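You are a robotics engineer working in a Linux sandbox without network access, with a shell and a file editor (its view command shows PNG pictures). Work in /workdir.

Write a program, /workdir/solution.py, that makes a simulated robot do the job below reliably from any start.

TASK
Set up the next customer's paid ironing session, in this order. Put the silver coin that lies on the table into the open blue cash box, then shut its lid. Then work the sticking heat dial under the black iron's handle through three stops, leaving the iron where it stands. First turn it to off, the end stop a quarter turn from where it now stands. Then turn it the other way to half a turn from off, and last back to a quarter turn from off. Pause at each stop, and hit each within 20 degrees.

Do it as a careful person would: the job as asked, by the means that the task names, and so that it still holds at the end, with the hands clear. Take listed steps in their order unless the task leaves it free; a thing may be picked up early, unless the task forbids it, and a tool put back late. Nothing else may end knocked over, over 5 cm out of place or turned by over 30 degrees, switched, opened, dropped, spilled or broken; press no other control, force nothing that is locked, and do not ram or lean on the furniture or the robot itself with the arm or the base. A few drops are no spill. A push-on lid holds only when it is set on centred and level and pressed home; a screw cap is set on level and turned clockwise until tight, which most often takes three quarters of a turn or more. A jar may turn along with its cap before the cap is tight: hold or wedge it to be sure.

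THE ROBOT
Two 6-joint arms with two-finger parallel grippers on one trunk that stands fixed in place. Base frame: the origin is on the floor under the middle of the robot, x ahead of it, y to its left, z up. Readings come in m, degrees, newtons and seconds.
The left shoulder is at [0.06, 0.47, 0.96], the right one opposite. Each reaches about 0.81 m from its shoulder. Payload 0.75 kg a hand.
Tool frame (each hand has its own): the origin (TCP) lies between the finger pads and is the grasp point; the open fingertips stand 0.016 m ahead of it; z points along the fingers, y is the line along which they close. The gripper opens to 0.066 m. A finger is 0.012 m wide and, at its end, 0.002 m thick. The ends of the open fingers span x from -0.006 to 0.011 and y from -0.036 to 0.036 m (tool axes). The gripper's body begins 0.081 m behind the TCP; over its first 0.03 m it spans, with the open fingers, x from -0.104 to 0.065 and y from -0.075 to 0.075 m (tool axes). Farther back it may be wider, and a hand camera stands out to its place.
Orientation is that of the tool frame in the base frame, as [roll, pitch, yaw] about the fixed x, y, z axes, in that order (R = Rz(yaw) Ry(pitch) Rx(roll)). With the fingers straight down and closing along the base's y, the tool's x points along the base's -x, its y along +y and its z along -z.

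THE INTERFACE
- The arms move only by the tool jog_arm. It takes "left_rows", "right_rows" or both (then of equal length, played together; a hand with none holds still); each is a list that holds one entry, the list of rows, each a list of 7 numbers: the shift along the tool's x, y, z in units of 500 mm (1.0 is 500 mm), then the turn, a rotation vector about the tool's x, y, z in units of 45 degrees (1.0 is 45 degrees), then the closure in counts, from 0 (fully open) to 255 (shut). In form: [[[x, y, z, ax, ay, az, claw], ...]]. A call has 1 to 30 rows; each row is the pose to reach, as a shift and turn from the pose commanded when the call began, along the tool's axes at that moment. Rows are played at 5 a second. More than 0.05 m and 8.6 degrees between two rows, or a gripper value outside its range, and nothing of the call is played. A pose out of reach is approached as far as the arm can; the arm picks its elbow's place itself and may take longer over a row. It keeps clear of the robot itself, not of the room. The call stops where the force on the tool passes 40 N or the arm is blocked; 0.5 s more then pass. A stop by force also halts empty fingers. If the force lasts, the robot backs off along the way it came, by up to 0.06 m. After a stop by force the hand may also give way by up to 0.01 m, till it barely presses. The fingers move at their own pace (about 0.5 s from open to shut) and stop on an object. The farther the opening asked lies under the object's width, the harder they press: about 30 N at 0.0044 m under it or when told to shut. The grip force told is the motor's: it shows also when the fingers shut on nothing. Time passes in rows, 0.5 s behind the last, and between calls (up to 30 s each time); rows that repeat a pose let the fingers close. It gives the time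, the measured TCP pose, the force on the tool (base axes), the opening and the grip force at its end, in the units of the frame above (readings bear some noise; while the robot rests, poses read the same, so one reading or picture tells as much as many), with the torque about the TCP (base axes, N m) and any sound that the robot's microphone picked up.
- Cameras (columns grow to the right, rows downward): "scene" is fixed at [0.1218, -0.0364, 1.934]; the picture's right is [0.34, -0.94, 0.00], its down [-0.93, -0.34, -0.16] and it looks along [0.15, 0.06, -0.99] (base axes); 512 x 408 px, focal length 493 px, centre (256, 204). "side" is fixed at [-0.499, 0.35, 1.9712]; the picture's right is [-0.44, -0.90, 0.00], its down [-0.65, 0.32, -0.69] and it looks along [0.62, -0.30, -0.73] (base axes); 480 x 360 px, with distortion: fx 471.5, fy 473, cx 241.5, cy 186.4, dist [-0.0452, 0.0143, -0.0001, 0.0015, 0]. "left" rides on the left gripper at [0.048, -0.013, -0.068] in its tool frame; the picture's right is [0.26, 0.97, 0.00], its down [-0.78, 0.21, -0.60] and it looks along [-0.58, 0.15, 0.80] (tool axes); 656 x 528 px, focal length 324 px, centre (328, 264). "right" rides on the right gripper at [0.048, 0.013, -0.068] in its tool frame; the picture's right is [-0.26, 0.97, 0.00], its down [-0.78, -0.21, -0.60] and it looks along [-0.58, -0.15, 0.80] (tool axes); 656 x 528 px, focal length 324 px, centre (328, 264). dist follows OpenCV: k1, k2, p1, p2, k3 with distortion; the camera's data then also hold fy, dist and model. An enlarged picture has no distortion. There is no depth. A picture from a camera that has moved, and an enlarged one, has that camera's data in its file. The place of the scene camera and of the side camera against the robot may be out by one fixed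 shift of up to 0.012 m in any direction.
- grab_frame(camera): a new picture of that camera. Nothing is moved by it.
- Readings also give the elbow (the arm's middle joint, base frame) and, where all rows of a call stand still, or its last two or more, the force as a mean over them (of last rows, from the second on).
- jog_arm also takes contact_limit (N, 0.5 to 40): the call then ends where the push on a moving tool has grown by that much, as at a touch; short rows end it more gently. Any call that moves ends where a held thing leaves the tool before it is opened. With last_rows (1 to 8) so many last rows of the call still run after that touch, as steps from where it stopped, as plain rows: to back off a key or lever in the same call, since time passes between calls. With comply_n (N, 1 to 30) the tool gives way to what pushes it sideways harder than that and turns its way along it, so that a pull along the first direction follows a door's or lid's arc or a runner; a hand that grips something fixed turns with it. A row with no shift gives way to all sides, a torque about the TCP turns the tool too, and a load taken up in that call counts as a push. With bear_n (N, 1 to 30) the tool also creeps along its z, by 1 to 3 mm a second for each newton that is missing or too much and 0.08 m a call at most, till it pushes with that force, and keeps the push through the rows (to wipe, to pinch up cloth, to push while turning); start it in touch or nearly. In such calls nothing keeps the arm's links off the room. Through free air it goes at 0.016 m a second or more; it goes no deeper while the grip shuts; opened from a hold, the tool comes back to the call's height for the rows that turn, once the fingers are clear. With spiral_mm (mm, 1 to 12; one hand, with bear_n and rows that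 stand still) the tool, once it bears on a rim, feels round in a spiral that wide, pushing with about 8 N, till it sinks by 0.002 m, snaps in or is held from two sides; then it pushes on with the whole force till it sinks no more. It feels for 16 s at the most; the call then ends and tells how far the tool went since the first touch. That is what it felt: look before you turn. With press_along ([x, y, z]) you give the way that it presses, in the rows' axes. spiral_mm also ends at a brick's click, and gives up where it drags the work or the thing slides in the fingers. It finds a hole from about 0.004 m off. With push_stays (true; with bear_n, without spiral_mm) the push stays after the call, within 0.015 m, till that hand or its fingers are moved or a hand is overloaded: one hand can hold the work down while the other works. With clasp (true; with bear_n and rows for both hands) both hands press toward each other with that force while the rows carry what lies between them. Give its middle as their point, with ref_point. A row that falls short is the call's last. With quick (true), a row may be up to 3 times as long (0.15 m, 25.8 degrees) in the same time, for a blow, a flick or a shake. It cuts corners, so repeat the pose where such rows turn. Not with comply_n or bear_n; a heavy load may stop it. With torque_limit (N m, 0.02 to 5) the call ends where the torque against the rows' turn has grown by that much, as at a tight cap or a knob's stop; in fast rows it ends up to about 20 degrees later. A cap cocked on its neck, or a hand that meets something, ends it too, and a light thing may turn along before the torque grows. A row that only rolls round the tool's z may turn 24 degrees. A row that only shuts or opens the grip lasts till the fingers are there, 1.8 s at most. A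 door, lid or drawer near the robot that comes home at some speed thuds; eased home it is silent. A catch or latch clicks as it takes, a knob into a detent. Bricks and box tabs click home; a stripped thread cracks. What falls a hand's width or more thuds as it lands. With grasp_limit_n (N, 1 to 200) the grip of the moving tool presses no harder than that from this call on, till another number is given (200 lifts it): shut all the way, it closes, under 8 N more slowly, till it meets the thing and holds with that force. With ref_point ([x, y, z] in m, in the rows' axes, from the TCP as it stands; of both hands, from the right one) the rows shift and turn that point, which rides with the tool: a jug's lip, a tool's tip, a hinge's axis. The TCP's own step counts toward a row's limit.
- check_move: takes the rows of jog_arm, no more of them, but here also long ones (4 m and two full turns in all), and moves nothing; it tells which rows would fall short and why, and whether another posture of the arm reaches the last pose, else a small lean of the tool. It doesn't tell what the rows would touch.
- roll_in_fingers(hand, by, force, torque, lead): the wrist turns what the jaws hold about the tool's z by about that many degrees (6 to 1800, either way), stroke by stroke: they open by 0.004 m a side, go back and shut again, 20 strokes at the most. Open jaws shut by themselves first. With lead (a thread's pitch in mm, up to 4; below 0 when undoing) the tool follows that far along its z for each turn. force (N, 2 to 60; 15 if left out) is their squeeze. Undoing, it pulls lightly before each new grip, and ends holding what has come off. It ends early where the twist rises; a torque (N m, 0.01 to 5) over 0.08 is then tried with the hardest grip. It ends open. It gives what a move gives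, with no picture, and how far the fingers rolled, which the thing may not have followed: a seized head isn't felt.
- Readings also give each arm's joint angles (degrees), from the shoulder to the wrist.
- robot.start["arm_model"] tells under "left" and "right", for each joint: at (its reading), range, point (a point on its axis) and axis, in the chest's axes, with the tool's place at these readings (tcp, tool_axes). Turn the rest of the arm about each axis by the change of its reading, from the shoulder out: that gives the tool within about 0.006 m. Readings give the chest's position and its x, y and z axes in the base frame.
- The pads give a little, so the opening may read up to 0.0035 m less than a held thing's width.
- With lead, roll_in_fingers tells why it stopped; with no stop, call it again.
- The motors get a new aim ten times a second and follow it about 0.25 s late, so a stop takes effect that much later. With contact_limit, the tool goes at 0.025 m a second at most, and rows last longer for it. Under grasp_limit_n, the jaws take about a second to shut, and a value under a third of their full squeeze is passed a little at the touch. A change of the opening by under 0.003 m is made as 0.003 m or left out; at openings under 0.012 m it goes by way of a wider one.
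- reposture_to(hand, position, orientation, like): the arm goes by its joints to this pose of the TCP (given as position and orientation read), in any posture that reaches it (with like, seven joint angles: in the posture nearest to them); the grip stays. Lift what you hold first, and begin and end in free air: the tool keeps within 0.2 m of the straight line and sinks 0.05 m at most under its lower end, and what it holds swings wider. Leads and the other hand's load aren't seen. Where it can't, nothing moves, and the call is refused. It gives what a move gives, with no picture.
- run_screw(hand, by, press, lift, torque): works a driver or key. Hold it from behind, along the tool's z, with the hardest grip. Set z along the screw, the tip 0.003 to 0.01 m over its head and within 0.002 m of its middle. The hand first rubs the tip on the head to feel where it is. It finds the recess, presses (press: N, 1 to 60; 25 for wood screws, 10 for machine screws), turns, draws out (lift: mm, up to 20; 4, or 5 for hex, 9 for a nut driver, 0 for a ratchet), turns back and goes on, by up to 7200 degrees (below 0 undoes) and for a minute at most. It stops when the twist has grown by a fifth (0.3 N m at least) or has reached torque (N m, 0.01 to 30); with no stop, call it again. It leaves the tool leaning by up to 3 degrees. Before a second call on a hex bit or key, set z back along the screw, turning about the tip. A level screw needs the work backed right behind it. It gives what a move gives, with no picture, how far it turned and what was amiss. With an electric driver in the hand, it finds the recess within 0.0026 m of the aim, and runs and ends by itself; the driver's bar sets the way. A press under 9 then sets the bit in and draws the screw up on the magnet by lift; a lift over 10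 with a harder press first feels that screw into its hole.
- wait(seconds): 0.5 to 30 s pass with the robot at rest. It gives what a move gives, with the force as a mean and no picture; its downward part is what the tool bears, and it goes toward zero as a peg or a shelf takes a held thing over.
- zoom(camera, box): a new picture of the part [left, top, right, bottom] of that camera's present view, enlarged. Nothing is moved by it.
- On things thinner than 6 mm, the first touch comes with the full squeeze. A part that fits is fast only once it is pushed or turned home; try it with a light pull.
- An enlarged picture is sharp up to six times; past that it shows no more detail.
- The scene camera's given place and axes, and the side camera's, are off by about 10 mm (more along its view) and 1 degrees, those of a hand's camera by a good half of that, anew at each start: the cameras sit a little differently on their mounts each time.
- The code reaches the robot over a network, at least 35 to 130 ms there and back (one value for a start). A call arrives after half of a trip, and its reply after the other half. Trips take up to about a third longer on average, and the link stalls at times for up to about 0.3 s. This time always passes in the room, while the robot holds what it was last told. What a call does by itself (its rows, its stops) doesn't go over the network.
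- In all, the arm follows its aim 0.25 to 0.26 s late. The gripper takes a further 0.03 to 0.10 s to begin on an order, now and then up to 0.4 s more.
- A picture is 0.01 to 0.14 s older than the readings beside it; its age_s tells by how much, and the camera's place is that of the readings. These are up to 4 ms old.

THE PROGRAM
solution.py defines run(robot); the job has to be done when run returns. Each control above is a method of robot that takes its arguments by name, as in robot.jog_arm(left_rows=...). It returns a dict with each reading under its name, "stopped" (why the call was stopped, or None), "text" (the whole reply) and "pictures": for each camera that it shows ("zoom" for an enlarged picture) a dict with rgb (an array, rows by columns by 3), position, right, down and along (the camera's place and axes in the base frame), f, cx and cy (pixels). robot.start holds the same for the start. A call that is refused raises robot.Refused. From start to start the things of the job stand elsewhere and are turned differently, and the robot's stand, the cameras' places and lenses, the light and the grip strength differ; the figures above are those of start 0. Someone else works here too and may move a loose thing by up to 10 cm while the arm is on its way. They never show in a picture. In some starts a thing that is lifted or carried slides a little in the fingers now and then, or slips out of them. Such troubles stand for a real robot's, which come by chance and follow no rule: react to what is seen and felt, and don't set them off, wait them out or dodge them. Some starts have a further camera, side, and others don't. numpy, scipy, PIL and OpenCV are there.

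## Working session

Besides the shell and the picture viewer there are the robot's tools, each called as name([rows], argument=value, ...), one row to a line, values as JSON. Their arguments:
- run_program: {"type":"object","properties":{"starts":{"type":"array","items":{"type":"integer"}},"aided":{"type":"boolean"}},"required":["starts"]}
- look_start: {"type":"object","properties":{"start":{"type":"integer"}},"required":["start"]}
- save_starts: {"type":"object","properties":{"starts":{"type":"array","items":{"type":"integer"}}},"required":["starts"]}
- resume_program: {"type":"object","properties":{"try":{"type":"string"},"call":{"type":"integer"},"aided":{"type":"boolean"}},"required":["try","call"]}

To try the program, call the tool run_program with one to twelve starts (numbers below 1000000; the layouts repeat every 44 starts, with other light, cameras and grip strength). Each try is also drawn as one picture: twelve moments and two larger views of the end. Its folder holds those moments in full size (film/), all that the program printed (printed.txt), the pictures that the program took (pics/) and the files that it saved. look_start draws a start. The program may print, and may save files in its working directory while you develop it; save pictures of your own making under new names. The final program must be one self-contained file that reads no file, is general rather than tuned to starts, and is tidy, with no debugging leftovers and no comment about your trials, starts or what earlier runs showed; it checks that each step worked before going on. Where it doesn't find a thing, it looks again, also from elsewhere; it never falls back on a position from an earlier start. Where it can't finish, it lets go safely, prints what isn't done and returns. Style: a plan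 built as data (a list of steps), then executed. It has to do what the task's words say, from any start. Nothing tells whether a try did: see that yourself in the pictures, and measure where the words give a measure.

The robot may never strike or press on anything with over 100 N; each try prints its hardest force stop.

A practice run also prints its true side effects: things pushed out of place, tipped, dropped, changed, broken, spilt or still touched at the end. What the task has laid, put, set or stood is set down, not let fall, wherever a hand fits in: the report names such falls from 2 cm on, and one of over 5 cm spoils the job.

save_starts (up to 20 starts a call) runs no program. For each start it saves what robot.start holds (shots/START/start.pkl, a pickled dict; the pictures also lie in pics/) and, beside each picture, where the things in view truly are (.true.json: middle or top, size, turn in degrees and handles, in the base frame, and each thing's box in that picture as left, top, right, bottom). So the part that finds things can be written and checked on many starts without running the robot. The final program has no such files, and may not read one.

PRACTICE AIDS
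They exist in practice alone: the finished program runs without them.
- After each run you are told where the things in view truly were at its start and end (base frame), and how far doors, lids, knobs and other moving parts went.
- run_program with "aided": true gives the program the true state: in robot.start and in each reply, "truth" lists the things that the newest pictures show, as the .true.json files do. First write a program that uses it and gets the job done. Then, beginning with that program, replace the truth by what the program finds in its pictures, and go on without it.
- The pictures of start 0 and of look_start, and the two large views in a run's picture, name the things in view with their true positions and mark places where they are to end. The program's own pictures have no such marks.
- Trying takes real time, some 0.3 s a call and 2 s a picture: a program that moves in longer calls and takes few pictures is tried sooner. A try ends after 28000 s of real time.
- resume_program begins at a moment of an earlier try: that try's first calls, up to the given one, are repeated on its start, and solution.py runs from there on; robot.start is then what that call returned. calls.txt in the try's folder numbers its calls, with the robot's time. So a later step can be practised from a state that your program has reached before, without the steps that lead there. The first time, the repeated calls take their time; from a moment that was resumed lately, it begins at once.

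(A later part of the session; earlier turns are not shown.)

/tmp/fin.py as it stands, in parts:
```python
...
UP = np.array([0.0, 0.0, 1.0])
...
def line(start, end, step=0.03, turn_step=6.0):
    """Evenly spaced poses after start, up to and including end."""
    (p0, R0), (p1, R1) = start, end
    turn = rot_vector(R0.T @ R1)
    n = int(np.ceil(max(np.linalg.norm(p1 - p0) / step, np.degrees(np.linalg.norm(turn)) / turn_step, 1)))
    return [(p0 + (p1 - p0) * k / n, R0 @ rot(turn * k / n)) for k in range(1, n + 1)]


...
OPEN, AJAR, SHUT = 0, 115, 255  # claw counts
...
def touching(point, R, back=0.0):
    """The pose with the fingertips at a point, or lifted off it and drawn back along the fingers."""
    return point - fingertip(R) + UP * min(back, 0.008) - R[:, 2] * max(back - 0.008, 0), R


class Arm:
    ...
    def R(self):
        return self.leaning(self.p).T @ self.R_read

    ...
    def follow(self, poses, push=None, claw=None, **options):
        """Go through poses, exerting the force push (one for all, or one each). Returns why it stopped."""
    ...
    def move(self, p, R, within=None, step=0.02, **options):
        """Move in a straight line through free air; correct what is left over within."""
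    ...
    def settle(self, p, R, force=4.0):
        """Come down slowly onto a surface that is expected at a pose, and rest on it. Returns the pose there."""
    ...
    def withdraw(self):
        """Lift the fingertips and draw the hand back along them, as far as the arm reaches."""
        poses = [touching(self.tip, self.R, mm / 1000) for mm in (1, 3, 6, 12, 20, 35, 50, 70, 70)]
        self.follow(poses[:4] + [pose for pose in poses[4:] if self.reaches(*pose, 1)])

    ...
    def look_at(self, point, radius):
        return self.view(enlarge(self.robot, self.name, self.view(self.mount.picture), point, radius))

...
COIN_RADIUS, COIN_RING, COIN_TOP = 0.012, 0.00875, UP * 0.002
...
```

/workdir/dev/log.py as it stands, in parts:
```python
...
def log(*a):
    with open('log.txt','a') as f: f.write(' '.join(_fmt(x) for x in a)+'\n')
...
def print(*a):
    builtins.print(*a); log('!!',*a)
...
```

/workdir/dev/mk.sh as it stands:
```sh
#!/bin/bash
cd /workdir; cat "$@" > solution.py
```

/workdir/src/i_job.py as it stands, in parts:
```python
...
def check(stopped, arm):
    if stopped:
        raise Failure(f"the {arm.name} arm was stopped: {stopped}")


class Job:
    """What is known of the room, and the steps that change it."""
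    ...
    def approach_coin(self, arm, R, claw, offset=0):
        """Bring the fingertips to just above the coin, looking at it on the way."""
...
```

```bash
cd /workdir && cat src/a_base.py src/c_arm.py
```

```text
"""Put the coin into the cash box, shut its lid, and work the iron's heat dial through its stops.

Lengths are in metres and angles in degrees. A pose is a position p and a rotation matrix R.
"""
from collections import namedtuple
from itertools import product

import cv2
import numpy as np
from scipy.optimize import least_squares, minimize
from scipy.spatial.transform import Rotation

UP = np.array([0.0, 0.0, 1.0])
TABLE_Z = 0.78


class Failure(Exception):
    """A step cannot be finished."""


# ---------------------------------------------------------------- geometry

def unit(v):
    v = np.asarray(v, float)
    return v / np.linalg.norm(v, axis=-1, keepdims=True)


def wrap(angle):
    return (angle + 180) % 360 - 180


def rot(vector):
    return cv2.Rodrigues(np.asarray(vector, float))[0]


def rot_vector(R):
    return Rotation.from_matrix(R).as_rotvec()


def rot_z(angle):
    return rot(UP * np.radians(angle))


def bearing(v):
    return float(np.degrees(np.arctan2(v[1], v[0])))


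def tool_axes(heading, tilt=0.0, spin=0.0):
    """Fingers leaning from straight down toward a heading, then spun about themselves."""
    return rot_z(heading) @ rot([0, -np.radians(tilt), 0]) @ np.diag([-1.0, 1.0, -1.0]) @ rot_z(spin)


def line(start, end, step=0.03, turn_step=6.0):
    """Evenly spaced poses after start, up to and including end."""
    (p0, R0), (p1, R1) = start, end
    turn = rot_vector(R0.T @ R1)
    n = int(np.ceil(max(np.linalg.norm(p1 - p0) / step, np.degrees(np.linalg.norm(turn)) / turn_step, 1)))
    return [(p0 + (p1 - p0) * k / n, R0 @ rot(turn * k / n)) for k in range(1, n + 1)]


def circle(count):
    angles = np.arange(count) * 2 * np.pi / count
    return np.stack([np.cos(angles), np.sin(angles), 0 * angles], -1)


def edge_run(middle, way, count):
    """Rows of (point, direction) along a straight edge."""
    return np.hstack([middle + np.outer(np.arange(count) - (count - 1) / 2, way) * 0.012, [way] * count])


class Solid:
    """A cuboid between two corners of the frame (p, R)."""

    def __init__(self, p, R, low, high):
        self.R, self.half, self.middle = R, np.subtract(high, low) / 2, p + R @ np.add(low, high) / 2

    def local(self, points):
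        return (points - self.middle) @ self.R

    def distance(self, points):
        beyond = np.abs(self.local(points)) - self.half
        return np.linalg.norm(np.maximum(beyond, 0), axis=-1) + np.minimum(beyond.max(-1), 0)

    def hides(self, points, eye):
        start = self.local(eye)
        cuts = (np.array([-self.half, self.half])[:, None] - start) / (self.local(points) - start + 1e-9)
        return cuts.min(0).max(-1) < np.minimum(cuts.max(0).min(-1), 0.99)

    def edges(self, eye, rim):
        """Points and directions along the edges of the face at z = rim (+1 or -1) and along the outline."""
        found, facing = [np.zeros((0, 6))], self.local(eye) / self.half
        for along, i, j in ((0, 1, 2), (1, 0, 2)):
            for si, sj in ((-1, -1), (-1, 1), (1, -1), (1, 1)):
                faces = int(si * facing[i] > 1) + int(sj * facing[j] > 1)
                if faces == 1 or (faces and sj == rim):
                    middle = self.middle + self.R[:, [i, j]] @ (self.half[[i, j]] * (si, sj))
                    found.append(edge_run(middle, self.R[:, along], int(self.half[along] / 0.006) - 1))
        return np.vstack(found)


# ---------------------------------------------------------------- arms

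STIFFNESS = np.array([190.0, 143.0, 286.0, 115.0, 115.0, 115.0])  # N m / rad: waist, shoulder, elbow, wrist
OPEN, AJAR, SHUT = 0, 115, 255  # claw counts
STRETCH = 0.59  # the longest way from shoulder to wrist that is used
FINGER_CORNERS = np.array([(x, y, 0.018) for x in (-0.004, 0.01) for y in (-0.001, 0.004)]
                          + [(x, y, -0.055) for x in (-0.028, 0.026) for y in (-0.001, 0.034)])
FINGER_BALLS = np.array([(3, 2, 9, 8), (2, 5, -5, 12), (2, 9, -25, 18), (0, 14, -52, 27)]) / 1000  # x, y, z, radius
HAND_BALLS = np.array([(0, -47, -105, 33), (0, 0, -100, 33), (0, 47, -105, 33), (-48, 0, -112, 30), (-82, 0, -108, 30),
                       (46, 0, -78, 26), (38, 0, -108, 26), (0, 0, -148, 42)]) / 1000
TABLE = Solid(np.zeros(3), np.eye(3), [-1, -2, 0], [2, 2, TABLE_Z])
STAND = Solid(np.zeros(3), np.eye(3), [-1, -2, 0], [0.18, 2, 0.85])


def fingertip(R):
    """From the TCP to the part of the fingertips that a level surface meets."""
    return R @ [0.003 - 0.0055 * np.tanh(2.7 * R[2, 0]), 0, 0.016]


def touching(point, R, back=0.0):
    """The pose with the fingertips at a point, or lifted off it and drawn back along the fingers."""
    return point - fingertip(R) + UP * min(back, 0.008) - R[:, 2] * max(back - 0.008, 0), R


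class Arm:
    """One arm. Its joints are soft and stick, so each aim leads the wanted pose by what they need.

    The hand truly leans a few degrees from its readings. That lean is learnt from level things that its camera
    sees, and R and all poses given to the arm are free of it.
    """

    def __init__(self, robot, name):
        self.robot, self.name, self.claw = robot, name, OPEN
        model = robot.start["arm_model"][name]
        points = np.array(model["point"]) + robot.start["chest position"]
        self.shoulder = points[1]
        self.upper = np.linalg.norm(points[3] - points[1])
        self.lower = np.linalg.norm(points[5] - points[3])
        self.hand = np.linalg.norm(np.add(model["tcp"], robot.start["chest position"]) - points[5])
        self.lean, self.clicks = np.zeros(3), 0
        self.read(robot.start)
        self.find_aim()
        self.mount = fit_mount(robot.start["pictures"][name], name, self.width)

    def read(self, reply):
        self.reply = reply
        self.p = np.array(reply[self.name + "_position"])
        self.R_read = Rotation.from_euler("xyz", reply[self.name + "_orientation"], degrees=True).as_matrix()
        self.force = np.array(reply.get(self.name + "_mean force", reply[self.name + "_force"]))
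        self.width = reply[self.name + "_grip_width"]

    @property
    def R(self):
        return self.leaning(self.p).T @ self.R_read

    @property
    def tip(self):
        return self.p + fingertip(self.R)

    @property
    def holds_coin(self):
        return self.claw == SHUT and self.width > 0.02

    def facing(self, point):
        return bearing(point - self.shoulder)

    def leaning(self, p):
        return rot(rot_z(self.facing(p)) @ self.lean)

    def level(self, point, normal):
        """Learn from the normal that a level thing was seen to have. Returns its true place, and the turn to that."""
        lean = self.lean + rot_z(-self.facing(self.p)) @ np.cross(UP, normal)
        if np.linalg.norm(lean) > np.radians(9):
            return point, np.eye(3)
        self.lean, turn = lean, rot(np.cross(normal, UP))
        return self.p + turn @ (point - self.p), turn

    # ---- shape and reach

    def posture(self, p, R):
        """Angles (rad) of waist, shoulder and elbow; places and axes of the six joints."""
        wrist = p - self.hand * R[:, 2]
        d = wrist - self.shoulder
        out = unit(d * [1, 1, 0])
        a, b = self.upper, self.lower
        c = min(np.linalg.norm(d), a + b - 1e-3)
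        rise = np.arctan2(d[2], d @ out) + np.arccos((a * a + c * c - b * b) / (2 * a * c))
        bend = np.pi - np.arccos((a * a + b * b - c * c) / (2 * a * b))
        elbow = self.shoulder + a * (np.cos(rise) * out + np.sin(rise) * UP)
        across = np.array([-out[1], out[0], 0])
        return (np.array([np.arctan2(d[1], d[0]), -rise, bend]),
                np.array([self.shoulder, self.shoulder, elbow, wrist, wrist, wrist]),
                np.array([UP, across, across, *R.T]))

    def stretch(self, p, R):
        return np.linalg.norm(p - self.hand * R[:, 2] - self.shoulder)

    def reaches(self, p, R, slack=0.0):
        """Whether the joints can take a pose. A slack of one goes most of the way to their limits."""
        if not 0.2 - 0.02 * slack < self.stretch(p, R) <= STRETCH + 0.012 * slack:
            return False
        _, (_, _, elbow, wrist, _, _), _ = self.posture(p, R)
        hinge, bend = np.cross(wrist - elbow, R[:, 2]), np.degrees(np.arccos(unit(wrist - elbow) @ R[:, 2]))
        roll, twist = -np.degrees(np.arctan2(hinge @ R[:, 0], hinge @ R[:, 1])), self.coordinates(p, R)[3]
        return (abs(bend - 66) < 50 + 5 * slack and max(abs(roll), abs(twist)) < 162 + 7 * slack
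                and abs(roll - twist) < 90)

    def room(self, poses, solids, width=None, fingers=True):
        """For each pose, the smallest gap between the arm and the solids."""
        finger = FINGER_BALLS + [0, (self.width if width is None else width) / 2, 0, 0]
        hand = np.vstack([HAND_BALLS, finger, finger * [1, -1, 1, 1]]) if fingers else HAND_BALLS
        share = np.linspace(0, 1, 8)[:, None]
        middles = []
        for p, R in poses:
            _, (_, _, elbow, wrist, _, _), _ = self.posture(p, R)
            middles.append(np.vstack([p + hand[:, :3] @ R.T, elbow + share * (wrist - elbow)]))
        gaps = np.min([solid.distance(np.array(middles)) for solid in solids], axis=0)
        return (gaps - np.r_[hand[:, 3], [0.038] * len(share)]).min(1)

    def awkwardness(self, poses, solids, **shape):
        """What speaks against a run of poses: cramped room and a stretched arm. Infinite if it cannot be done."""
        if not all(self.reaches(*pose) for pose in poses):
            return np.inf
        room, stretch = self.room(poses, solids, **shape).min(), max(self.stretch(*pose) for pose in poses)
        return np.inf if room < 0.006 else (max(0.045 - room, 0) / 0.004) ** 2 + max(stretch - 0.56, 0) * 350

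    # ---- routes

    def coordinates(self, p, R):
        """A pose as the wrist's bearing, reach and height, then the hand's twist and swing against that bearing."""
        wrist = p - self.hand * R[:, 2] - self.shoulder
        R = rot_z(-bearing(wrist)) @ R
        swing = np.cross(-UP, R[:, 2]) / np.sinc(np.arccos(min(-R[2, 2], 1)) / np.pi)
        return np.array([bearing(wrist), np.hypot(*wrist[:2]), wrist[2], bearing(rot(-swing) @ -R[:, 0]), *swing[:2]])

    def pose(self, coordinates):
        turn, reach, height, twist, *swing = coordinates
        R = rot_z(turn) @ rot([*swing, 0]) @ tool_axes(twist)
        return self.shoulder + rot_z(turn) @ [reach, 0, height] + self.hand * R[:, 2], R

    def sweep(self, start, end):
        """Poses from start to end, blended in coordinates."""
        count = len(line(start, end, 0.025, 5))
        a, b = self.coordinates(*start), self.coordinates(*end)
        return [self.pose(c) for c in np.linspace(a, b, max(count, int(abs(b[3] - a[3]) / 5)) + 1)[1:]]

    def raised(self, p, R, height):
        """Ways to bring a pose up to a height within reach: straight up, leaning over, or back along the fingers."""
        rise = height - p[2]
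        if rise <= 0:
            return [(p, R)]
        top, across = p + UP * rise, np.cross(unit((p - self.shoulder) * [1, 1, 0]), UP)
        leant = max((rot(across * np.radians(a)) @ R for a in range(0, 41, 5)), key=lambda R: self.reaches(top, R))
        ways = [self.coordinates(*pose) for pose in ((top, R), (top, leant), (p + R[:, 2] * rise / R[2, 2], R))]
        for way in ways:
            way[1] = min(way[1], np.sqrt(STRETCH ** 2 - way[2] ** 2))
        return [self.pose(way) for way in ways]

    def route(self, start, goal, solids):
        """The shortest way that keeps well clear of the solids, or None. A coin is carried low and over the table."""
        solids = [*solids, TABLE, STAND]
        least = min(0.02, *self.room([start, goal], solids)) - 0.006

        def leg(a, b):
            poses = self.sweep(a, b)
            room, (x, _, z) = self.room(poses, solids), np.transpose([p for p, _ in poses])
            barred = room.min() < least or not all(self.reaches(*pose, 1) for pose in poses[1:])
            risk = (10 * (x < 0.235) + np.maximum(z - 0.84, 0) / 0.012) * self.holds_coin
            return (1 + (np.maximum(0.05 - room, 0) / 0.012) ** 2 + risk).sum() + 1e6 * barred, poses

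        routes, beginnings = [leg(start, goal)], [(start, 0, [])]
        if self.holds_coin:
            turned = start[0], rot_z(self.facing(start[0]) - self.facing(goal[0])) @ goal[1]
            beginnings.append((turned, *leg(start, turned)))
        for height in (0.875, 0.91, 0.95, 1.0, 1.04, 1.09) if routes[0][0] > len(routes[0][1]) else ():
            downs = [(top, *leg(top, goal)) for top in self.raised(*goal, height)]
            for low, first_cost, first in beginnings:
                ups = [(top, *leg(low, top)) for top in self.raised(*low, height)]
                for (a, up_cost, up), (b, down_cost, down) in product(ups, downs):
                    cost, over = leg(a, b)
                    routes.append((first_cost + up_cost + cost + down_cost, first + up + over + down))
        cost, poses = min(routes, key=lambda route: route[0])
        return poses if cost < 1e6 else None

    # ---- moving

    def lead(self, p, R, torques):
        """The aim at which the motors give these torques while the tool's readings are p and R."""
        _, places, axes = self.posture(p, R)
        turns = axes * (torques / STIFFNESS)[:, None]
        return p + np.cross(turns, p - places).sum(0), rot(turns.sum(0)) @ R

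    def find_aim(self):
        """Work out the present aim from the force reading. Valid in free air."""
        _, places, axes = self.posture(self.p, self.R_read)
        self.aim = self.lead(self.p, self.R_read, -np.cross(axes, places[3] - places) @ self.force)

    def follow(self, poses, push=None, claw=None, **options):
        """Go through poses, exerting the force push (one for all, or one each). Returns why it stopped."""
        pushes = np.broadcast_to(np.zeros(3) if push is None else push, (len(poses), 3))
        self.claw = self.claw if claw is None else claw
        angles, way, aims = self.posture(self.p, self.R_read)[0], np.zeros(3), []
        for (p, R), force in zip(poses, pushes):
            R = self.leaning(p) @ R
            new_angles, places, axes = self.posture(p, R)
            change, angles = new_angles - angles, new_angles
            way = np.where(np.abs(change) > 1e-5, np.clip(change / 8e-4, -1, 1), way)
            reach = np.linalg.norm((places[3] - places[0])[:2])
            friction = np.where(way > 0, [0.3, 0.16 + 3.46 * reach, 1.8], [0.3, 0.32 + 6.85 * reach, 2.2]) * way
            aim = self.lead(p, R, np.cross(axes, p - places) @ force + np.r_[friction, 0, 0, 0])
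            aims += line(aims[-1] if aims else self.aim, aim, 0.045, 8.0)
        for end in range(len(aims) % 30 or 30, len(aims) + 1, 30):
            part, (p0, R0) = aims[max(end - 30, 0):end], self.aim
            rows = [[*map(float, R0.T @ (p - p0) / 0.5), *map(float, np.degrees(rot_vector(R0.T @ R)) / 45), self.claw]
                    for p, R in part]
            self.read(self.robot.jog_arm(**{self.name + "_rows": [rows]}, **options))
            self.aim = part[-1]
            self.clicks += "click" in self.reply["text"]
            stopped = self.reply["stopped"] or ("out of reach" if "out of reach" in self.reply["text"] else None)
            if stopped: log("STOP", self.reply["text"][:300].replace("\n", " | "))
            if stopped or push is None:
                self.find_aim()
            if stopped:
                return stopped
        return None

    def move(self, p, R, within=None, step=0.02, **options):
        """Move in a straight line through free air; correct what is left over within."""
        for _ in range(3):
            stopped = self.follow(line((self.p, self.R), (p, R), step) + [(p, R)], **options)
            if stopped:
                raise Failure(f"the {self.name} arm was stopped: {stopped}")
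            if within is None or np.linalg.norm(self.p - p) < within:
                break

    def travel(self, p, R, solids, onward=(), **options):
        """Go to a pose round the solids, and from there through the onward poses without a halt."""
        poses = self.route((self.p, self.R), (p, R), solids)
        stopped = self.follow([*poses, *(onward or [(p, R)])], **options) if poses else "there is no clear way"
        if stopped:
            raise Failure(f"the {self.name} arm was stopped: {stopped}")

    def settle(self, p, R, force=4.0):
        """Come down slowly onto a surface that is expected at a pose, and rest on it. Returns the pose there."""
        for _ in range(6):
            heights = np.arange(self.p[2] - p[2] - 0.0015, 0, -0.0015)
            poses = [(p + UP * z, R) for z in np.r_[heights, 0, [-0.001] * 6]]
            self.follow(poses, push=np.outer(np.r_[0 * heights, 0, 0.2, 0.4, 0.6, 0.8, 1, 1], -UP * force))
            sunk, p = p[2] - self.p[2], np.r_[p[:2], self.p[2]]
            if sunk < 0.002:
                return p, R
        raise Failure(f"the {self.name} hand found nothing to rest on")

    def rise(self, height):
        """Take the weight off the fingertips and lift them. Returns why it stopped."""
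        heights = np.r_[0.001, 0.003, np.arange(0.006, height, 0.008), height]
        return self.follow([(self.p + UP * z, self.R) for z in heights])

    def withdraw(self):
        """Lift the fingertips and draw the hand back along them, as far as the arm reaches."""
        poses = [touching(self.tip, self.R, mm / 1000) for mm in (1, 3, 6, 12, 20, 35, 50, 70, 70)]
        self.follow(poses[:4] + [pose for pose in poses[4:] if self.reaches(*pose, 1)])

    # ---- looking

    def view(self, picture):
        """A picture of the hand camera, placed by the arm's readings."""
        view = View(picture, self.p + self.R @ self.mount.position, self.R @ self.mount.axes)
        view.doubt = np.radians(3.0)
        for side in (-1, 1):
            corners = self.p + (FINGER_CORNERS + [0, self.width / 2, 0]) * [1, side, 1] @ self.R.T
            cv2.fillConvexPoly(view.free, cv2.convexHull(view.project(corners).astype(np.int32)), 0)
        return view

    def look(self):
        return self.view(self.robot.grab_frame(camera=self.name)["pictures"][self.name])

    def look_at(self, point, radius):
        return self.view(enlarge(self.robot, self.name, self.view(self.mount.picture), point, radius))

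    def viewpoint(self, point, distance, aside, heading, tilt):
        """The pose in which the hand camera sees a point at a slope aside from the line of the fingers."""
        R = tool_axes(heading, tilt)
        return point - R @ (self.mount.position + distance * unit([-aside, 0, 1])), R


def enlarge(robot, camera, wide, point, radius):
    """An enlarged picture that reaches at least radius to each side of a point, if the camera's view allows."""
    half = wide.size * np.clip(radius * wide.scale(point) / wide.size[1], 1 / 12, 0.499)
    middle = np.clip(wide.project(point), half, wide.size - half)
    return robot.zoom(camera=camera, box=[int(k) for k in (*(middle - half), *(middle + half))])["pictures"]["zoom"]
```

```bash
cd /workdir && cat src/f_box.py src/e_coin.py dev/test_drop.py dev/log.py; cat runs/047_start50/log.txt | head -120
```

```text
# ---------------------------------------------------------------- finding the cash box

class Box:
    """The cash box: p is the middle of its foot, y of R points to the hinge, lid is the lid's angle."""
    HALF, HEIGHT, FLOOR = np.array([0.1235, 0.082]), 0.053, 0.004
    HINGE, LID_OPEN = np.array([0, 0.087, 0.0525]), 105
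    LID_LENGTH, LID_DEPTH, LID_TOP = 0.171, 0.0215, 0.03  # the lid's wall is LID_DEPTH high, its top bulges to LID_TOP

    def __init__(self, p, R, lid):
        self.p, self.R, self.lid = p, R, lid
        self.hinge, self.lid_axes = p + R @ self.HINGE, R @ rot([-np.radians(lid), 0, 0])
        self.body = Solid(p, R, [*-self.HALF, 0], [*self.HALF, self.HEIGHT])
        self.cover = Solid(self.hinge, self.lid_axes, [-self.HALF[0], -self.LID_LENGTH, 0],
                           [self.HALF[0], self.HALF[1] - self.HINGE[1], self.LID_DEPTH])

    @property
    def walls(self):
        (x, y), z = self.HALF + 0.002, self.HEIGHT
        spans = [((-x, -y), (x, 0.01 - y)), ((-x, y - 0.01), (x, y)),
                 ((-x, -y), (0.01 - x, y)), ((x - 0.01, -y), (x, y))]
        return [Solid(self.p, self.R, [*low, 0], [*high, z]) for low, high in spans]

    @property
    def solids(self):
        """The walls, the lid with its lip, and the lid's handle."""
        return self.walls + [Solid(self.hinge, self.lid_axes, [-0.125, -0.175, 0], [0.125, 0, self.LID_TOP]),
                             Solid(self.hinge, self.lid_axes, [-0.048, -0.093, 0], [0.048, -0.081, 0.046])]

    def holds(self, point):
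        return (np.abs(self.body.local(point)) < [*self.HALF - 0.004, 0.04]).all() and point[2] < self.body.middle[2]

    def marks(self, eye):
        """The edges of the floor that show through the opening, or the handle and hinges of a shut lid."""
        x, y = np.eye(3)[:2]
        if self.lid == 0:
            runs = [((0, 0, 0.094), x, 7), ((-0.06, 0.088, 0.053), x, 3), ((0.06, 0.088, 0.053), x, 3)]
        else:
            runs = [run for s in (-1, 1) for run in (((0, s * 0.074, 0.005), x, 17), ((s * 0.115, 0, 0.005), y, 11))]
        edges = np.vstack([edge_run(self.p + self.R @ middle, self.R @ way, count) for middle, way, count in runs])
        rays = (eye - edges[:, :3]) @ self.R
        at_rim = (edges[:, :3] - self.p) @ self.R + rays * (self.HEIGHT - self.FLOOR) / rays[:, 2:]
        return edges[(np.abs(at_rim[:, :2]) < self.HALF - 0.004).all(1) | (self.lid == 0)]

    def edges(self, view):
        """The points and directions of the edges that a view would show."""
        eye = view.position
        rim, lid = self.body.edges(eye, 1), self.cover.edges(eye, -1)
        lower = np.vstack([rim[(self.body.local(rim[:, :3])[:, 2] > 0) & (self.lid > 0)], self.marks(eye)])
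        edges = np.vstack([lower[~self.cover.hides(lower[:, :3], eye)], lid[~self.body.hides(lid[:, :3], eye)]])
        return np.hsplit(edges[view.sample(view.free, edges[:, :3]) > 0.99], 2)


def edge_tensor(rgb, sigma):
    """How strongly the colours change along x, across both and along y."""
    slopes = gradient(np.log(rgb + 15.0), sigma)
    gx, gy = slopes[..., 0], slopes[..., 1]
    return np.stack([(gx * gx).mean(2), (gx * gy).mean(2), (gy * gy).mean(2)], -1)


def edge_strength(tensor, normals):
    """From 0 to 1, how clearly an edge runs square to each normal."""
    nx, ny = normals[..., 0], normals[..., 1]
    across = tensor[..., 0] * nx * nx + 2 * tensor[..., 1] * nx * ny + tensor[..., 2] * ny * ny
    along = tensor[..., 0] + tensor[..., 2] - across
    return np.tanh(np.sqrt(np.maximum(across - 6 * along, 0)) / 0.2)


def blue_paint(view):
    """From 0 to 1, whether a pixel may be the box's paint, glare included."""
    r, g, b = np.moveaxis(blur(view.rgb, 1) + 3, -1, 0)
    return np.clip(np.maximum((np.log(b * b / (r * g)) / 2 - 0.2) / 0.2, (b - 200) / 30 * (b >= r)), 0, 1)


def rim_candidates(view, blue, middle, half):
    """Places and turns at which most of a blue rectangle of the rim's size shows, best first."""
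    step, found = 0.003, []
    middle = np.r_[middle[:2], TABLE_Z + Box.HEIGHT]
    plan, points = view.from_above(blur(view.rgb, max(0.4 * step * view.scale(middle), 0.3)), middle, half + 0.15, step)
    known = cv2.erode(view.sample(view.free, points), disc(2))
    layers = np.dstack([edge_tensor(plan, 0.8), 1 - view.sample(blue, points)]) * known[..., None]
    (a, b), n = np.round(Box.HALF / step).astype(int), len(plan) // 2
    for yaw in range(0, 180, 3):
        turned = cv2.warpAffine(layers, cv2.getRotationMatrix2D((n, n), -yaw, 1), known.shape)
        c, s = np.cos(np.radians(yaw)), np.sin(np.radians(yaw))
        long = cv2.blur(cv2.dilate(edge_strength(turned, np.array([s, c])), np.ones((3, 1))), (2 * a - 4, 1))
        short = cv2.blur(cv2.dilate(edge_strength(turned, np.array([c, -s])), np.ones((1, 3))), (1, 2 * b - 4))
        common = np.roll(short, a, 1) + np.roll(short, -a, 1) - 3 * cv2.blur(turned[..., 3], (2 * a - 4, 2 * b - 4))
        for side in (-b, b):
            score = common + 1.5 * np.roll(long, side, 0) + 0.3 * np.roll(long, -side, 0)
            for v, u in np.argwhere((score > 0.8) & (score == cv2.dilate(score, np.ones((7, 7))))):
                found.append((score[v, u], middle + rot_z(yaw) @ [u - n, n - v, 0] * step, yaw))
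    kept = []
    for _, p, yaw in sorted(found, key=lambda c: -c[0]):
        if len(kept) < 8 and all(np.linalg.norm(p - q) > 0.012 or abs(wrap(2 * (yaw - a))) > 14 for q, a in kept):
            kept.append((p, yaw))
    return kept


def fit_box(view, start, tensor, blue, lean=(0, 0, 0)):
    """Fit a box to the edges of a picture, letting the camera be a little out. Returns (support, box)."""
    sight, slack = start.p + UP * Box.HEIGHT - view.position, np.array([0.03, 0.03, 0.01])

    def moved(x):
        swing = rot(x[:3] * view.doubt)
        return view.position + swing @ (start.p + x[3:6] * slack - view.position), swing @ rot_z(5 * x[6]) @ start.R

    x = np.r_[lean, np.cross(sight, lean) * view.doubt / slack, 0]
    box = Box(*moved(x), start.lid)
    for reach in (0.016, 0.012, 0.008, 0.005, 0.003, 0.002):
        points, directions = box.edges(view)
        if len(points) < 20:
            return 0, box
        local, pixels, normals = (points - box.p) @ box.R, view.project(points), edge_normals(view, points, directions)
        span, steps = np.maximum(reach * view.scale(points), 1.5), np.linspace(-1, 1, 33)
        near = pixels[:, None] + (span[:, None] * steps)[..., None] * normals[:, None]
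        strength = edge_strength(sample(tensor, near) / 9, normals[:, None]) * (1 - 0.5 * steps ** 2)
        targets, weights = near[np.arange(len(near)), strength.argmax(1)], np.tanh(6 * strength.max(1))

        def misfit(x):
            p, R = moved(x)
            gaps = ((view.project(p + local @ R.T) - targets) * normals).sum(1) / np.maximum(0.25 * span, 0.7)
            return np.r_[np.sign(gaps) * np.sqrt(np.log1p(gaps ** 2)) * weights, x]

        x = least_squares(misfit, x, max_nfev=8).x
        box = Box(*moved(x), box.lid)
    return box_support(view, box, tensor, blue) - x @ x / 2, box


def box_support(view, box, tensor, blue):
    """Edge points of a box that the picture bears out, less those it does not and less ground that is not blue."""
    points, directions = box.edges(view)
    pixels, normals, metre = view.project(points), edge_normals(view, points, directions), view.scale(points)
    offsets = np.outer(np.maximum(0.0015 * metre, 0.7), np.linspace(-1, 1, 5))
    near = pixels[:, None] + offsets[..., None] * normals[:, None]
    crowd = np.exp(-(np.linalg.norm(pixels[:, None] - pixels, axis=-1) / (0.007 * metre)) ** 2).sum(1)
    faces = np.array([solid.middle + solid.R @ (solid.half * (i, j, 0)) for solid in (box.body, box.cover)
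                      for i in np.linspace(-0.85, 0.85, 7) for j in np.linspace(-0.8, 0.8, 5)])
    return (((edge_strength(sample(tensor, near), normals[:, None]).max(1) - 0.3) / crowd).sum()
            - view.sample((1 - blue) * view.free, faces).sum())


def box_layers(view, middle):
    return edge_tensor(view.rgb, max(0.0008 * view.scale(middle), 0.8)) * view.free[..., None], blue_paint(view)


def find_box(view, middle, half, known=None):
    """The cash box as it stands before the camera, or None. A box seen earlier tells a shut one's hinge side."""
    tensor, blue = box_layers(view, middle)
    guesses = [Box(known.p, known.R, lid) for lid in (0, Box.LID_OPEN)] if known else []
    for (rim, yaw), turn, lid in product(rim_candidates(view, blue, middle, half), (0, 180), (0, Box.LID_OPEN)):
        p, R = rim if lid else view.on_plane(view.project(rim), rim[2] + Box.LID_DEPTH / 2), rot_z(yaw + turn)
        if lid or known is None or R[:, 1] @ known.R[:, 1] > 0:
            guesses.append(Box(np.r_[p[:2], TABLE_Z], R, lid))
    fits = sorted(((*fit_box(view, guess, tensor, blue), guess) for guess in guesses), key=lambda fit: -fit[0])
    fits += [(*fit_box(view, guess, tensor, blue, lean), guess) for *_, guess in fits[:2] for lean in 1.2 * circle(4)]
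    view.fits = sorted(fits, key=lambda fit: -fit[0])
    support, box, _ = max(fits, key=lambda fit: fit[0], default=(0, None, None))
    return box if box and support > (32 if box.lid else 20) else None


def copper_on_floor(view, box):
    """Points of the box's floor, in its own frame, that show copper instead of paint."""
    floor = np.array(list(product(np.arange(-0.1, 0.101, 0.008), np.arange(-0.064, 0.065, 0.008), [Box.FLOOR])))
    red, _, blue = view.sample(blur(view.rgb, 2), box.p + floor @ box.R.T).T
    return floor[red > 1.5 * blue + 15]


# ---------------------------------------------------------------- finding the coin

COIN_RADIUS, COIN_RING, COIN_TOP = 0.012, 0.00875, UP * 0.002


def silver_discs(view, middle, half, scales=(1.0,)):
    """Coin-sized grey discs that are lighter than their ground all round: [(contrast, middle)], best first."""
    step = max(half / 250, 0.0005)
    smooth = blur(view.rgb, max(0.5 * step * view.scale(middle), 0.3)) + 8
    plan, points = view.from_above(smooth, middle, half + 0.02, step)
    light, tint = np.log(plan.min(2) + 1), np.log((plan.max(2) + 1) / (plan.min(2) + 1))
    visible, found = view.shows(points), []
    for scale in scales:
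        radius = COIN_RADIUS * scale / step
        gap = max(0.0012, 0.9 / view.scale(middle)) / step

        def shifted(way, distance):
            return cv2.warpAffine(light, np.c_[np.eye(2), way[:2] * distance], light.shape[::-1])

        steps = np.sort([shifted(way, radius - gap) - shifted(way, radius + gap) for way in circle(20)], 0)
        face = disc(0.7 * radius).astype(np.float32)
        grey = cv2.filter2D(tint, -1, face / face.sum()) < 0.5
        whole = cv2.erode(visible.astype(np.uint8), disc(radius + gap), borderValue=0) > 0
        contrast = np.tanh(steps[1:10]).mean(0) * (grey & whole)
        for v, u in np.argwhere((contrast > 0.05) & (contrast == cv2.dilate(contrast, disc(radius)))):
            found.append((contrast[v, u], points[v, u], scale))
    kept = []
    for contrast, point, scale in sorted(found, key=lambda disc: -disc[0]):
        if all(np.linalg.norm(point - other) > COIN_RADIUS for _, other, _ in kept[:20]):
            kept.append((contrast, point, scale))
    return [(contrast, view.position + (point - view.position) / scale) for contrast, point, scale in kept[:20]]


def best_ellipse(radii, ways, weights):
    """Along each way, the radius of the ring-sized ellipse that gathers most of the weights (radii by ways)."""
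    def terms(points):
        x, y = points[..., 0], points[..., 1]
        return np.stack([x * x, x * y, y * y, x, y], -1)

    random, n = np.random.default_rng(0), len(ways)
    picks = (random.integers(0, n // 6, (3000, 5)) + np.arange(5) * n // 5 + random.integers(0, n, (3000, 1))) % n
    conics = np.linalg.pinv(terms(ways * radii[weights.argmax(0), None] / COIN_RING)[picks]).sum(-1)
    a, b = conics[:, :3] @ terms(ways)[:, :3].T, conics[:, 3:] @ ways[:, :2].T
    found = 2 * COIN_RING / np.maximum(b + np.sqrt(np.abs(b * b + 4 * a)), 0.1)
    gathered = weights[np.searchsorted(radii[:-1], found), np.arange(n)] * (np.abs(found - COIN_RING) < 0.003)
    return found[(gathered.sum(1) * (np.abs(found.mean(1) - COIN_RING) < 0.0013)).argmax()]


def fit_coin(view, middle):
    """The middle and normal of the coin's face from the ring printed on it, or None."""
    pixel, ways = 1 / view.scale(middle), circle(90)
    grey = blur(np.log(view.rgb.mean(2) + 5.0), max(0.00007 / pixel, 0.6))
    gap, noise = max(0.0004, 2 * pixel), max(0.00003, 0.2 * pixel)
    sight = unit(middle - view.position)
    across = unit(np.cross(sight, view.axes[:, 1]))
    basis = np.array([across * 0.001, np.cross(sight, across) * 0.001, sight * 0.005])

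    def pose(x):
        return middle + x[:3] @ basis, rot([x[3] * 0.05, x[4] * 0.05, 0])

    def ring(x, radii):
        p, R = pose(x)
        return view.project(p + (ways @ R.T) * radii[..., None])

    def darkness(x, radii):
        inner, on, outer = (sample(grey, ring(x, radii[:, None] + offset)) for offset in (-gap, 0, gap))
        return np.minimum(inner, outer) - on

    def misfit(x):
        p, R = pose(x)
        flat = View(view.picture, (view.position - p) @ R, R.T @ view.axes).on_plane(pixels, 0)
        return (np.linalg.norm(flat, axis=1) - COIN_RING) / noise

    x, radii = np.zeros(5), COIN_RING + np.linspace(-0.003, 0.003, 121)
    pixels, clear = ring(x, best_ellipse(radii, ways, np.tanh(darkness(x, radii) / 0.05))), True
    for reach in (0.0005, 0.0004, 0.0004):
        x = least_squares(lambda x: np.r_[misfit(x) * clear, x[3:]], x, bounds=(-15, 15), loss="cauchy", f_scale=2).x
        radii = COIN_RING + np.linspace(-reach, reach, 41)
        dark = darkness(x, radii)
        pixels, clear = ring(x, radii[dark.argmax(0)]), dark.max(0) > 0.012
    share = np.mean(clear & (np.abs(misfit(x)) < 2))
    p, R = pose(x)
    view.share = share
    return (p, R[:, 2]) if share > 0.55 else None




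_follow=Arm.follow; _st={'done':False}
_rng=np.random.default_rng(int.from_bytes(os.urandom(4),'little'))
_lay=Job.lay
def _newlay(self,arm,spots):
    _st['box']=self.box; return _lay(self,arm,spots)
Job.lay=_newlay
def _f(self,poses,*a,**k):
    if self.holds_coin and len(poses)>8 and not _st['done'] and 'box' in _st:
        box=_st['box']; tips=np.array([p+fingertip(R) for p,R in poses]); loc=box.body.local(tips)
        d=(np.abs(loc[:,:2])-Box.HALF).max(1)
        if d[-1]<-0.01 and d[0]>0:
            want=_rng.uniform(-0.035,0.03) if tips[:,2].max()<0.95 else _rng.uniform(-0.03,0.09)
            want=np.clip(want,d[-1]+0.001,d[0]-0.001); i=int(np.argmax(d<want)); f=(d[i-1]-want)/(d[i-1]-d[i])
            end=(poses[i-1][0]*(1-f)+poses[i][0]*f,poses[i][1]); _st['done']=True
            _follow(self,list(poses[:i])+[end,end]); _follow(self,[end]*3,claw=AJAR); _follow(self,[end]*3,claw=SHUT)
            log('DROP',want,box.body.local(self.tip))
            return 'dropped on purpose'
    return _follow(self,poses,*a,**k)
Arm.follow=_f
PLAN=PLAN[:4]+[PLAN[-1]]


import os
def _fmt(x):
    if isinstance(x,(float,np.floating)): return '%.3g'%x if abs(x)<100 else '%.0f'%x
    if isinstance(x,np.ndarray): return '['+' '.join('%.3f'%k if np.abs(x).max()<1.3 else '%.1f'%k for k in x.ravel())+']'
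    if isinstance(x,(tuple,list)): return '('+' '.join(_fmt(k) for k in x)+')'
    return str(x)
def log(*a):
    with open('log.txt','a') as f: f.write(' '.join(_fmt(x) for x in a)+'\n')
def now(arm):
    return [t.get('now') for t in arm.reply.get('truth',[]) if 'dial' in t['name']][:1]
import builtins
def print(*a):
    builtins.print(*a); log('!!',*a)
import pickle
_n=[0]
def dump(tag,view,job,arm):
    _n[0]+=1; b=job.box
    pickle.dump(dict(picture=view.picture,position=view.position,axes=view.axes,free=view.free.astype(np.uint8),doubt=view.doubt,box=b and (b.p,b.R,b.lid),arm=arm and (arm.name,arm.p,arm.R,arm.width),truth=arm and arm.reply.get('truth')),open('%s_%02d.pkl'%(tag,_n[0]),'wb'))
box [0.432 0.154 0.780] 29.9 105 81.1
iron [0.637 -0.173 0.836] 264 1.55
candidate 0.566 [0.449 -0.128 0.782]
  cost left 124 13.2
  cost right 0 inf
inspect right (26.5 105) (51 51 51)
  box [0.452 0.149 0.780] [1.046 0.192 0.000] 3
  ring [0.456 -0.131 0.779] [0.535 -0.924 0.000]
pinch right 0 -0 [-0.121 -0.253 -0.027]
  ring [0.458 -0.125 0.781] [-0.3 1.4 0.0]
  ring [0.457 -0.127 0.781] [-0.066 0.729 0.000]
  ring [0.457 -0.127 0.781] [-0.334 0.665 0.000]
  ring [0.458 -0.127 0.781] [-0.044 0.692 0.000]
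  miss 1.67 0.853
  width 0.0229
lay right 23 [0.290 -0.030 0.780]
  rests 0.5 0.0229
  ring [0.292 -0.027 0.780] [-0.223 0.218 0.000]
  cost left 4.34 15.4
  cost right 0 inf
inspect left (31.1 105) (60 60 60)
  box [0.437 0.156 0.780] [2.7 -2.8 0.0] 4
  ring [0.279 -0.032 0.792] [3.4 -2.8 0.0]
pinch left 2.54 -0 [-0.232 -0.080 -0.015]
  ring [0.284 -0.029 0.792] [0.6 -2.9 0.0]
  ring [0.284 -0.030 0.791] [1.5 -2.3 0.0]
  ring [0.284 -0.030 0.791] [1.3 -2.2 0.0]
  ring [0.284 -0.030 0.791] [1.4 -2.4 0.0]
  miss 1.32 -0.985
  width 0.0229
lay left 37 [0.437 0.156 0.784]
DROP -0.0218 [-0.102 -0.053 0.052]
!! Trying to put the coin into the cash box: the left arm was stopped: dropped on purpose.
  cost left 134 12.8
  cost right inf inf
inspect left (31.2 105) (59 59 59)
  box [0.436 0.156 0.780] [2.7 -2.9 0.0] 3
  no ring ((0.476 [0.372 0.065 0.801]))
pinch left inf None [-0.101 -0.052 -0.022]
drag left [0.042 0.068 0.000] [-0.151 -0.378 -0.914]
  ring [0.382 0.072 0.792] [2.0 -1.5 0.0]
  ring [0.382 0.072 0.792] [2.1 -1.2 0.0]
  cost left 4.84 12.5
  cost right inf inf
inspect left (31.4 105) (59 58 58)
  box [0.434 0.155 0.780] [3.0 -3.0 0.0] 3
  ring [0.382 0.064 0.794] [1.2 -2.9 0.0]
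pinch left inf None [-0.092 -0.051 -0.012]
drag left [0.040 0.069 -0.000] [-0.181 -0.207 -0.961]
  ring [0.383 0.067 0.792] [1.5 -2.3 0.0]
  ring [0.383 0.066 0.793] [2.0 -1.7 0.0]
  cost left 6.09 12.6
  cost right inf inf
inspect left (31.1 105) (55 55 55)
  box [0.436 0.155 0.780] [2.8 -2.8 0.0] 2
  ring [0.384 0.070 0.789] [-1.4 -5.4 0.0]
pinch left inf None [-0.088 -0.046 -0.018]
drag left [0.031 0.072 -0.000] [-0.096 -0.259 -0.961]
  ring [0.384 0.065 0.794] [1.4 -1.4 0.0]
  no ring ((0.483 [0.383 0.063 0.796]))
  cost left 5.76 12.6
  cost right 171 inf
inspect left (31.2 105) (55 55 55)
  box [0.436 0.154 0.780] [3.1 -2.7 0.0] 3
  no ring ((0.554 [0.382 0.064 0.812]))
pinch left inf None [-0.096 -0.057 -0.012]
drag left [0.038 0.071 -0.000] [-0.150 -0.378 -0.914]
  ring [0.387 0.067 0.792] [2.5 -1.8 0.0]
  ring [0.388 0.067 0.792] [2.2 -1.2 0.0]
  cost left 5.24 12.5
  cost right inf inf
inspect left (31.2 105) (53 53 53)
  box [0.435 0.154 0.780] [3.1 -2.8 0.0] 3
  no ring ((0.623 [0.383 0.063 0.810]))
pinch left inf None [-0.095 -0.058 -0.014]
drag left [0.037 0.071 -0.000] [-0.150 -0.378 -0.914]
  ring [0.388 0.068 0.792] [1.8 -1.6 0.0]
  ring [0.388 0.068 0.792] [2.2 -1.3 0.0]
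  cost left 4.79 12.5
  cost right inf inf
inspect left (31.2 105) (55 55 55)
  box [0.435 0.154 0.780] [3.2 -2.7 0.0] 3
  ring [0.383 0.063 0.796] [1.9 -4.1 0.0]
!! The coin fell into the box and could not be taken up again to be set down.
!! Done.
```

```bash
cd /workdir && ls runs/047_start50 | head -40; sed -n 60,125p runs/047_start50/calls.txt | cut -c1-260
```

```text
calls.txt
film
film.png
inspect_02.pkl
inspect_03.pkl
inspect_04.pkl
inspect_05.pkl
inspect_06.pkl
inspect_07.pkl
inspect_08.pkl
inspect_09.pkl
log.txt
pics
printed.txt
scenebox_01.pkl
solution.py
60 111.8 s jog_arm
61 111.9 s grab_frame
62 115.9 s jog_arm
63 115.9 s zoom
64 122.4 s jog_arm
65 123.3 s jog_arm
66 123.3 s zoom
67 125.1 s jog_arm
68 126.0 s jog_arm
69 126.1 s zoom
70 127.8 s jog_arm
71 128.8 s jog_arm
72 129.7 s jog_arm
73 132.3 s jog_arm
74 134.2 s jog_arm
75 138.8 s jog_arm
76 141.1 s jog_arm
77 146.6 s jog_arm
78 146.7 s grab_frame
79 150.2 s jog_arm
80 150.2 s zoom
81 156.9 s jog_arm
82 157.9 s jog_arm
83 157.9 s zoom
84 159.6 s jog_arm
85 160.6 s jog_arm
86 160.6 s zoom
87 162.3 s jog_arm
88 163.3 s jog_arm
89 164.2 s jog_arm
90 166.2 s jog_arm
91 168.1 s jog_arm
92 172.9 s jog_arm
93 175.2 s jog_arm
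94 180.7 s jog_arm
95 180.7 s grab_frame
96 184.2 s jog_arm
97 184.2 s zoom
98 190.8 s jog_arm
99 191.7 s jog_arm
100 191.8 s zoom
101 193.5 s jog_arm
102 194.4 s jog_arm
103 194.5 s zoom
104 196.2 s jog_arm
105 197.2 s jog_arm
106 198.1 s jog_arm
107 200.2 s jog_arm
108 202.2 s jog_arm
109 206.8 s jog_arm
110 209.1 s jog_arm
111 214.5 s jog_arm
112 214.5 s grab_frame
113 218.0 s jog_arm
114 218.0 s zoom
115 224.5 s jog_arm
116 225.5 s jog_arm
117 225.5 s zoom
118 227.2 s jog_arm
119 228.2 s jog_arm
120 228.2 s zoom
121 230.0 s jog_arm
122 232.9 s jog_arm
123 234.9 s jog_arm
124 239.4 s jog_arm
125 241.8 s jog_arm
```

```bash
cd /workdir && cat > dev/test_drag2.py <<'EOF'

_rng=type('R',(),{'uniform':staticmethod(lambda a,b:-0.0218)})()
_drag=Job.drag; _k=[0]
def _snap(job,arm,tag):
    from PIL import Image
    v=arm.look_at(arm.tip,0.04); Image.fromarray(v.rgb.astype(np.uint8)).save('drag%d_%s.png'%(_k[0],tag))
    tr=[t for t in arm.reply.get('truth',[]) if 'coin' in t['name'] and 'silver' in t['name']]
    log('   ',tag,'tip',arm.tip,'force',arm.force,'lean',np.degrees(arm.lean),tr[:1])
def drag(self, arm, offset, way, R):
    _k[0]+=1
    log("drag", arm.name, way, R[:, 2], R[:,0], offset)
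    self.approach_coin(arm, R, SHUT, offset)
    arm.move(*touching(self.coin + offset, R, 0.008), within=0.002, step=0.008)
    _snap(self,arm,'a')
    p, _ = arm.settle(*touching(self.coin + offset + COIN_TOP, R))
    log('   coin',self.coin)
    _snap(self,arm,'b')
    self.coin = self.coin + way
    ps=line((p, R), (p + way, R), 0.004)
    check(arm.follow(ps[:4], push=-UP * 3), arm)
    _snap(self,arm,'c')
    check(arm.follow(ps[4:], push=-UP * 3), arm)
    _snap(self,arm,'d')
    arm.withdraw()
    if _k[0]>=2: raise SystemExit
Job.drag=drag
EOF
dev/mk.sh src/[a-i]_*.py dev/log.py dev/test_drop.py dev/test_drag2.py
```

```text
(no output)
```

run_program(starts=[50], aided=true)

```text
start 50: the program ran to its end; ended at 188 s after 104 calls; force stops 0; side effects: coin was dropped, not set down; coin was let fall 6 cm into its place; picture: runs/048_start50/film.png
truly, at the start (base frame, m): coin middle [0.455, -0.124, 0.781], turned -100.0 degrees; cash box middle [0.44, 0.16, 0.806], turned 29.0 degrees; cash box lid middle [0.377, 0.273, 0.914], turned to 105.0 degrees (shut 0.0, open 105.0); iron's heat dial middle [0.644, -0.172, 0.832], turned to 90.0 degrees (shut 0.0, open 270.0); coin middle [0.387, 0.136, 0.785], turned 38.0 degrees
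truly, at the end (base frame, m): coin middle [0.38, 0.067, 0.785], turned -59.0 degrees; cash box middle [0.44, 0.16, 0.806], turned 29.0 degrees; cash box lid middle [0.377, 0.273, 0.914], turned to 105.0 degrees (shut 0.0, open 105.0); iron's heat dial middle [0.644, -0.172, 0.832], turned to 90.0 degrees (shut 0.0, open 270.0); coin middle [0.387, 0.137, 0.785], turned 38.0 degrees; iron middle [0.642, -0.187, 0.834], turned -98.0 degrees
truly, parts that move: cash box lid turns from 0 (shut) to 105 (open) degrees: 105 at the start, 105 to 105 on the way, 105 at the end; iron's heat dial turns from 0 (shut) to 270 (open) degrees: 90 at the start, 90 to 90 on the way, 90 at the end
Trying to put the coin into the cash box: the left arm was stopped: dropped on purpose.
```

```bash
cd /workdir && sed -n '/DROP/,$p' runs/048_start50/log.txt | cut -c1-330; python3 - <<'EOF'
from PIL import Image
import glob
fs=sorted(glob.glob('/workdir/runs/048_start50/drag*.png')); print(fs)
ims=[Image.open(f).resize((440,354)) for f in fs]
W=Image.new('RGB',(440*4,354*((len(ims)+3)//4)))
for i,m in enumerate(ims): W.paste(m,(440*(i%4),354*(i//4)))
W.save('/workdir/dev/t.png')
EOF
```

```text
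DROP -0.0218 [-0.101 -0.050 0.052]
!! Trying to put the coin into the cash box: the left arm was stopped: dropped on purpose.
  cost left 133 12.7
  cost right inf inf
inspect left (31.1 105) (56 56 55)
  box [0.435 0.155 0.780] [3.0 -2.9 0.0] 3
  ring [0.371 0.051 0.795] [1.0 -4.1 0.0]
pinch left inf None [-0.108 -0.056 -0.012]
drag left [0.016 0.026 -0.000] [-0.204 -0.489 -0.848] [-0.923 0.386 -0.000] [0.005 0.003 0.000]
  ring [0.380 0.070 0.790] [2.3 -0.1 0.0]
  ring [0.380 0.070 0.790] [2.0 -0.6 0.0]
    a tip [0.384 0.074 0.800] force [-2.3 3.5 5.1] lean [2.0 -0.6 0.0] ()
   coin [0.380 0.070 0.790]
    b tip [0.387 0.072 0.785] force [0.8 1.1 9.7] lean [2.0 -0.6 0.0] ()
    c tip [0.392 0.084 0.784] force [9.8 -10.4 -5.5] lean [2.0 -0.6 0.0] ()
    d tip [0.399 0.096 0.783] force [10.2 -10.5 -3.9] lean [2.0 -0.6 0.0] ()
  cost left 82.7 12.5
  cost right inf inf
inspect left (31.2 105) (54 54 54)
  box [0.436 0.154 0.780] [3.0 -2.8 0.0] 3
  no ring ((0.729 [0.374 0.062 0.808]))
pinch left inf None [-0.102 -0.052 -0.016]
drag left [0.042 0.068 -0.000] [-0.153 -0.377 -0.914] [-0.927 0.375 -0.000] [0.005 0.003 0.000]
  ring [0.378 0.067 0.793] [1.8 -1.1 0.0]
  ring [0.379 0.068 0.792] [1.153 -1.049 0.000]
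    a tip [0.384 0.071 0.800] force [2.0 -1.3 5.5] lean [1.153 -1.049 0.000] ()
   coin [0.379 0.068 0.792]
    b tip [0.385 0.073 0.786] force [0.4 0.8 9.9] lean [1.153 -1.049 0.000] ()
    c tip [0.392 0.084 0.785] force [11.9 -12.0 -4.0] lean [1.153 -1.049 0.000] ()
    d tip [0.424 0.138 0.784] force [-6.9 2.6 0.3] lean [1.153 -1.049 0.000] ()
['/workdir/runs/048_start50/drag1_a.png', '/workdir/runs/048_start50/drag1_b.png', '/workdir/runs/048_start50/drag1_c.png', '/workdir/runs/048_start50/drag1_d.png', '/workdir/runs/048_start50/drag2_a.png', '/workdir/runs/048_start50/drag2_b.png', '/workdir/runs/048_start50/drag2_c.png', '/workdir/runs/048_start50/drag2_d.png']
```

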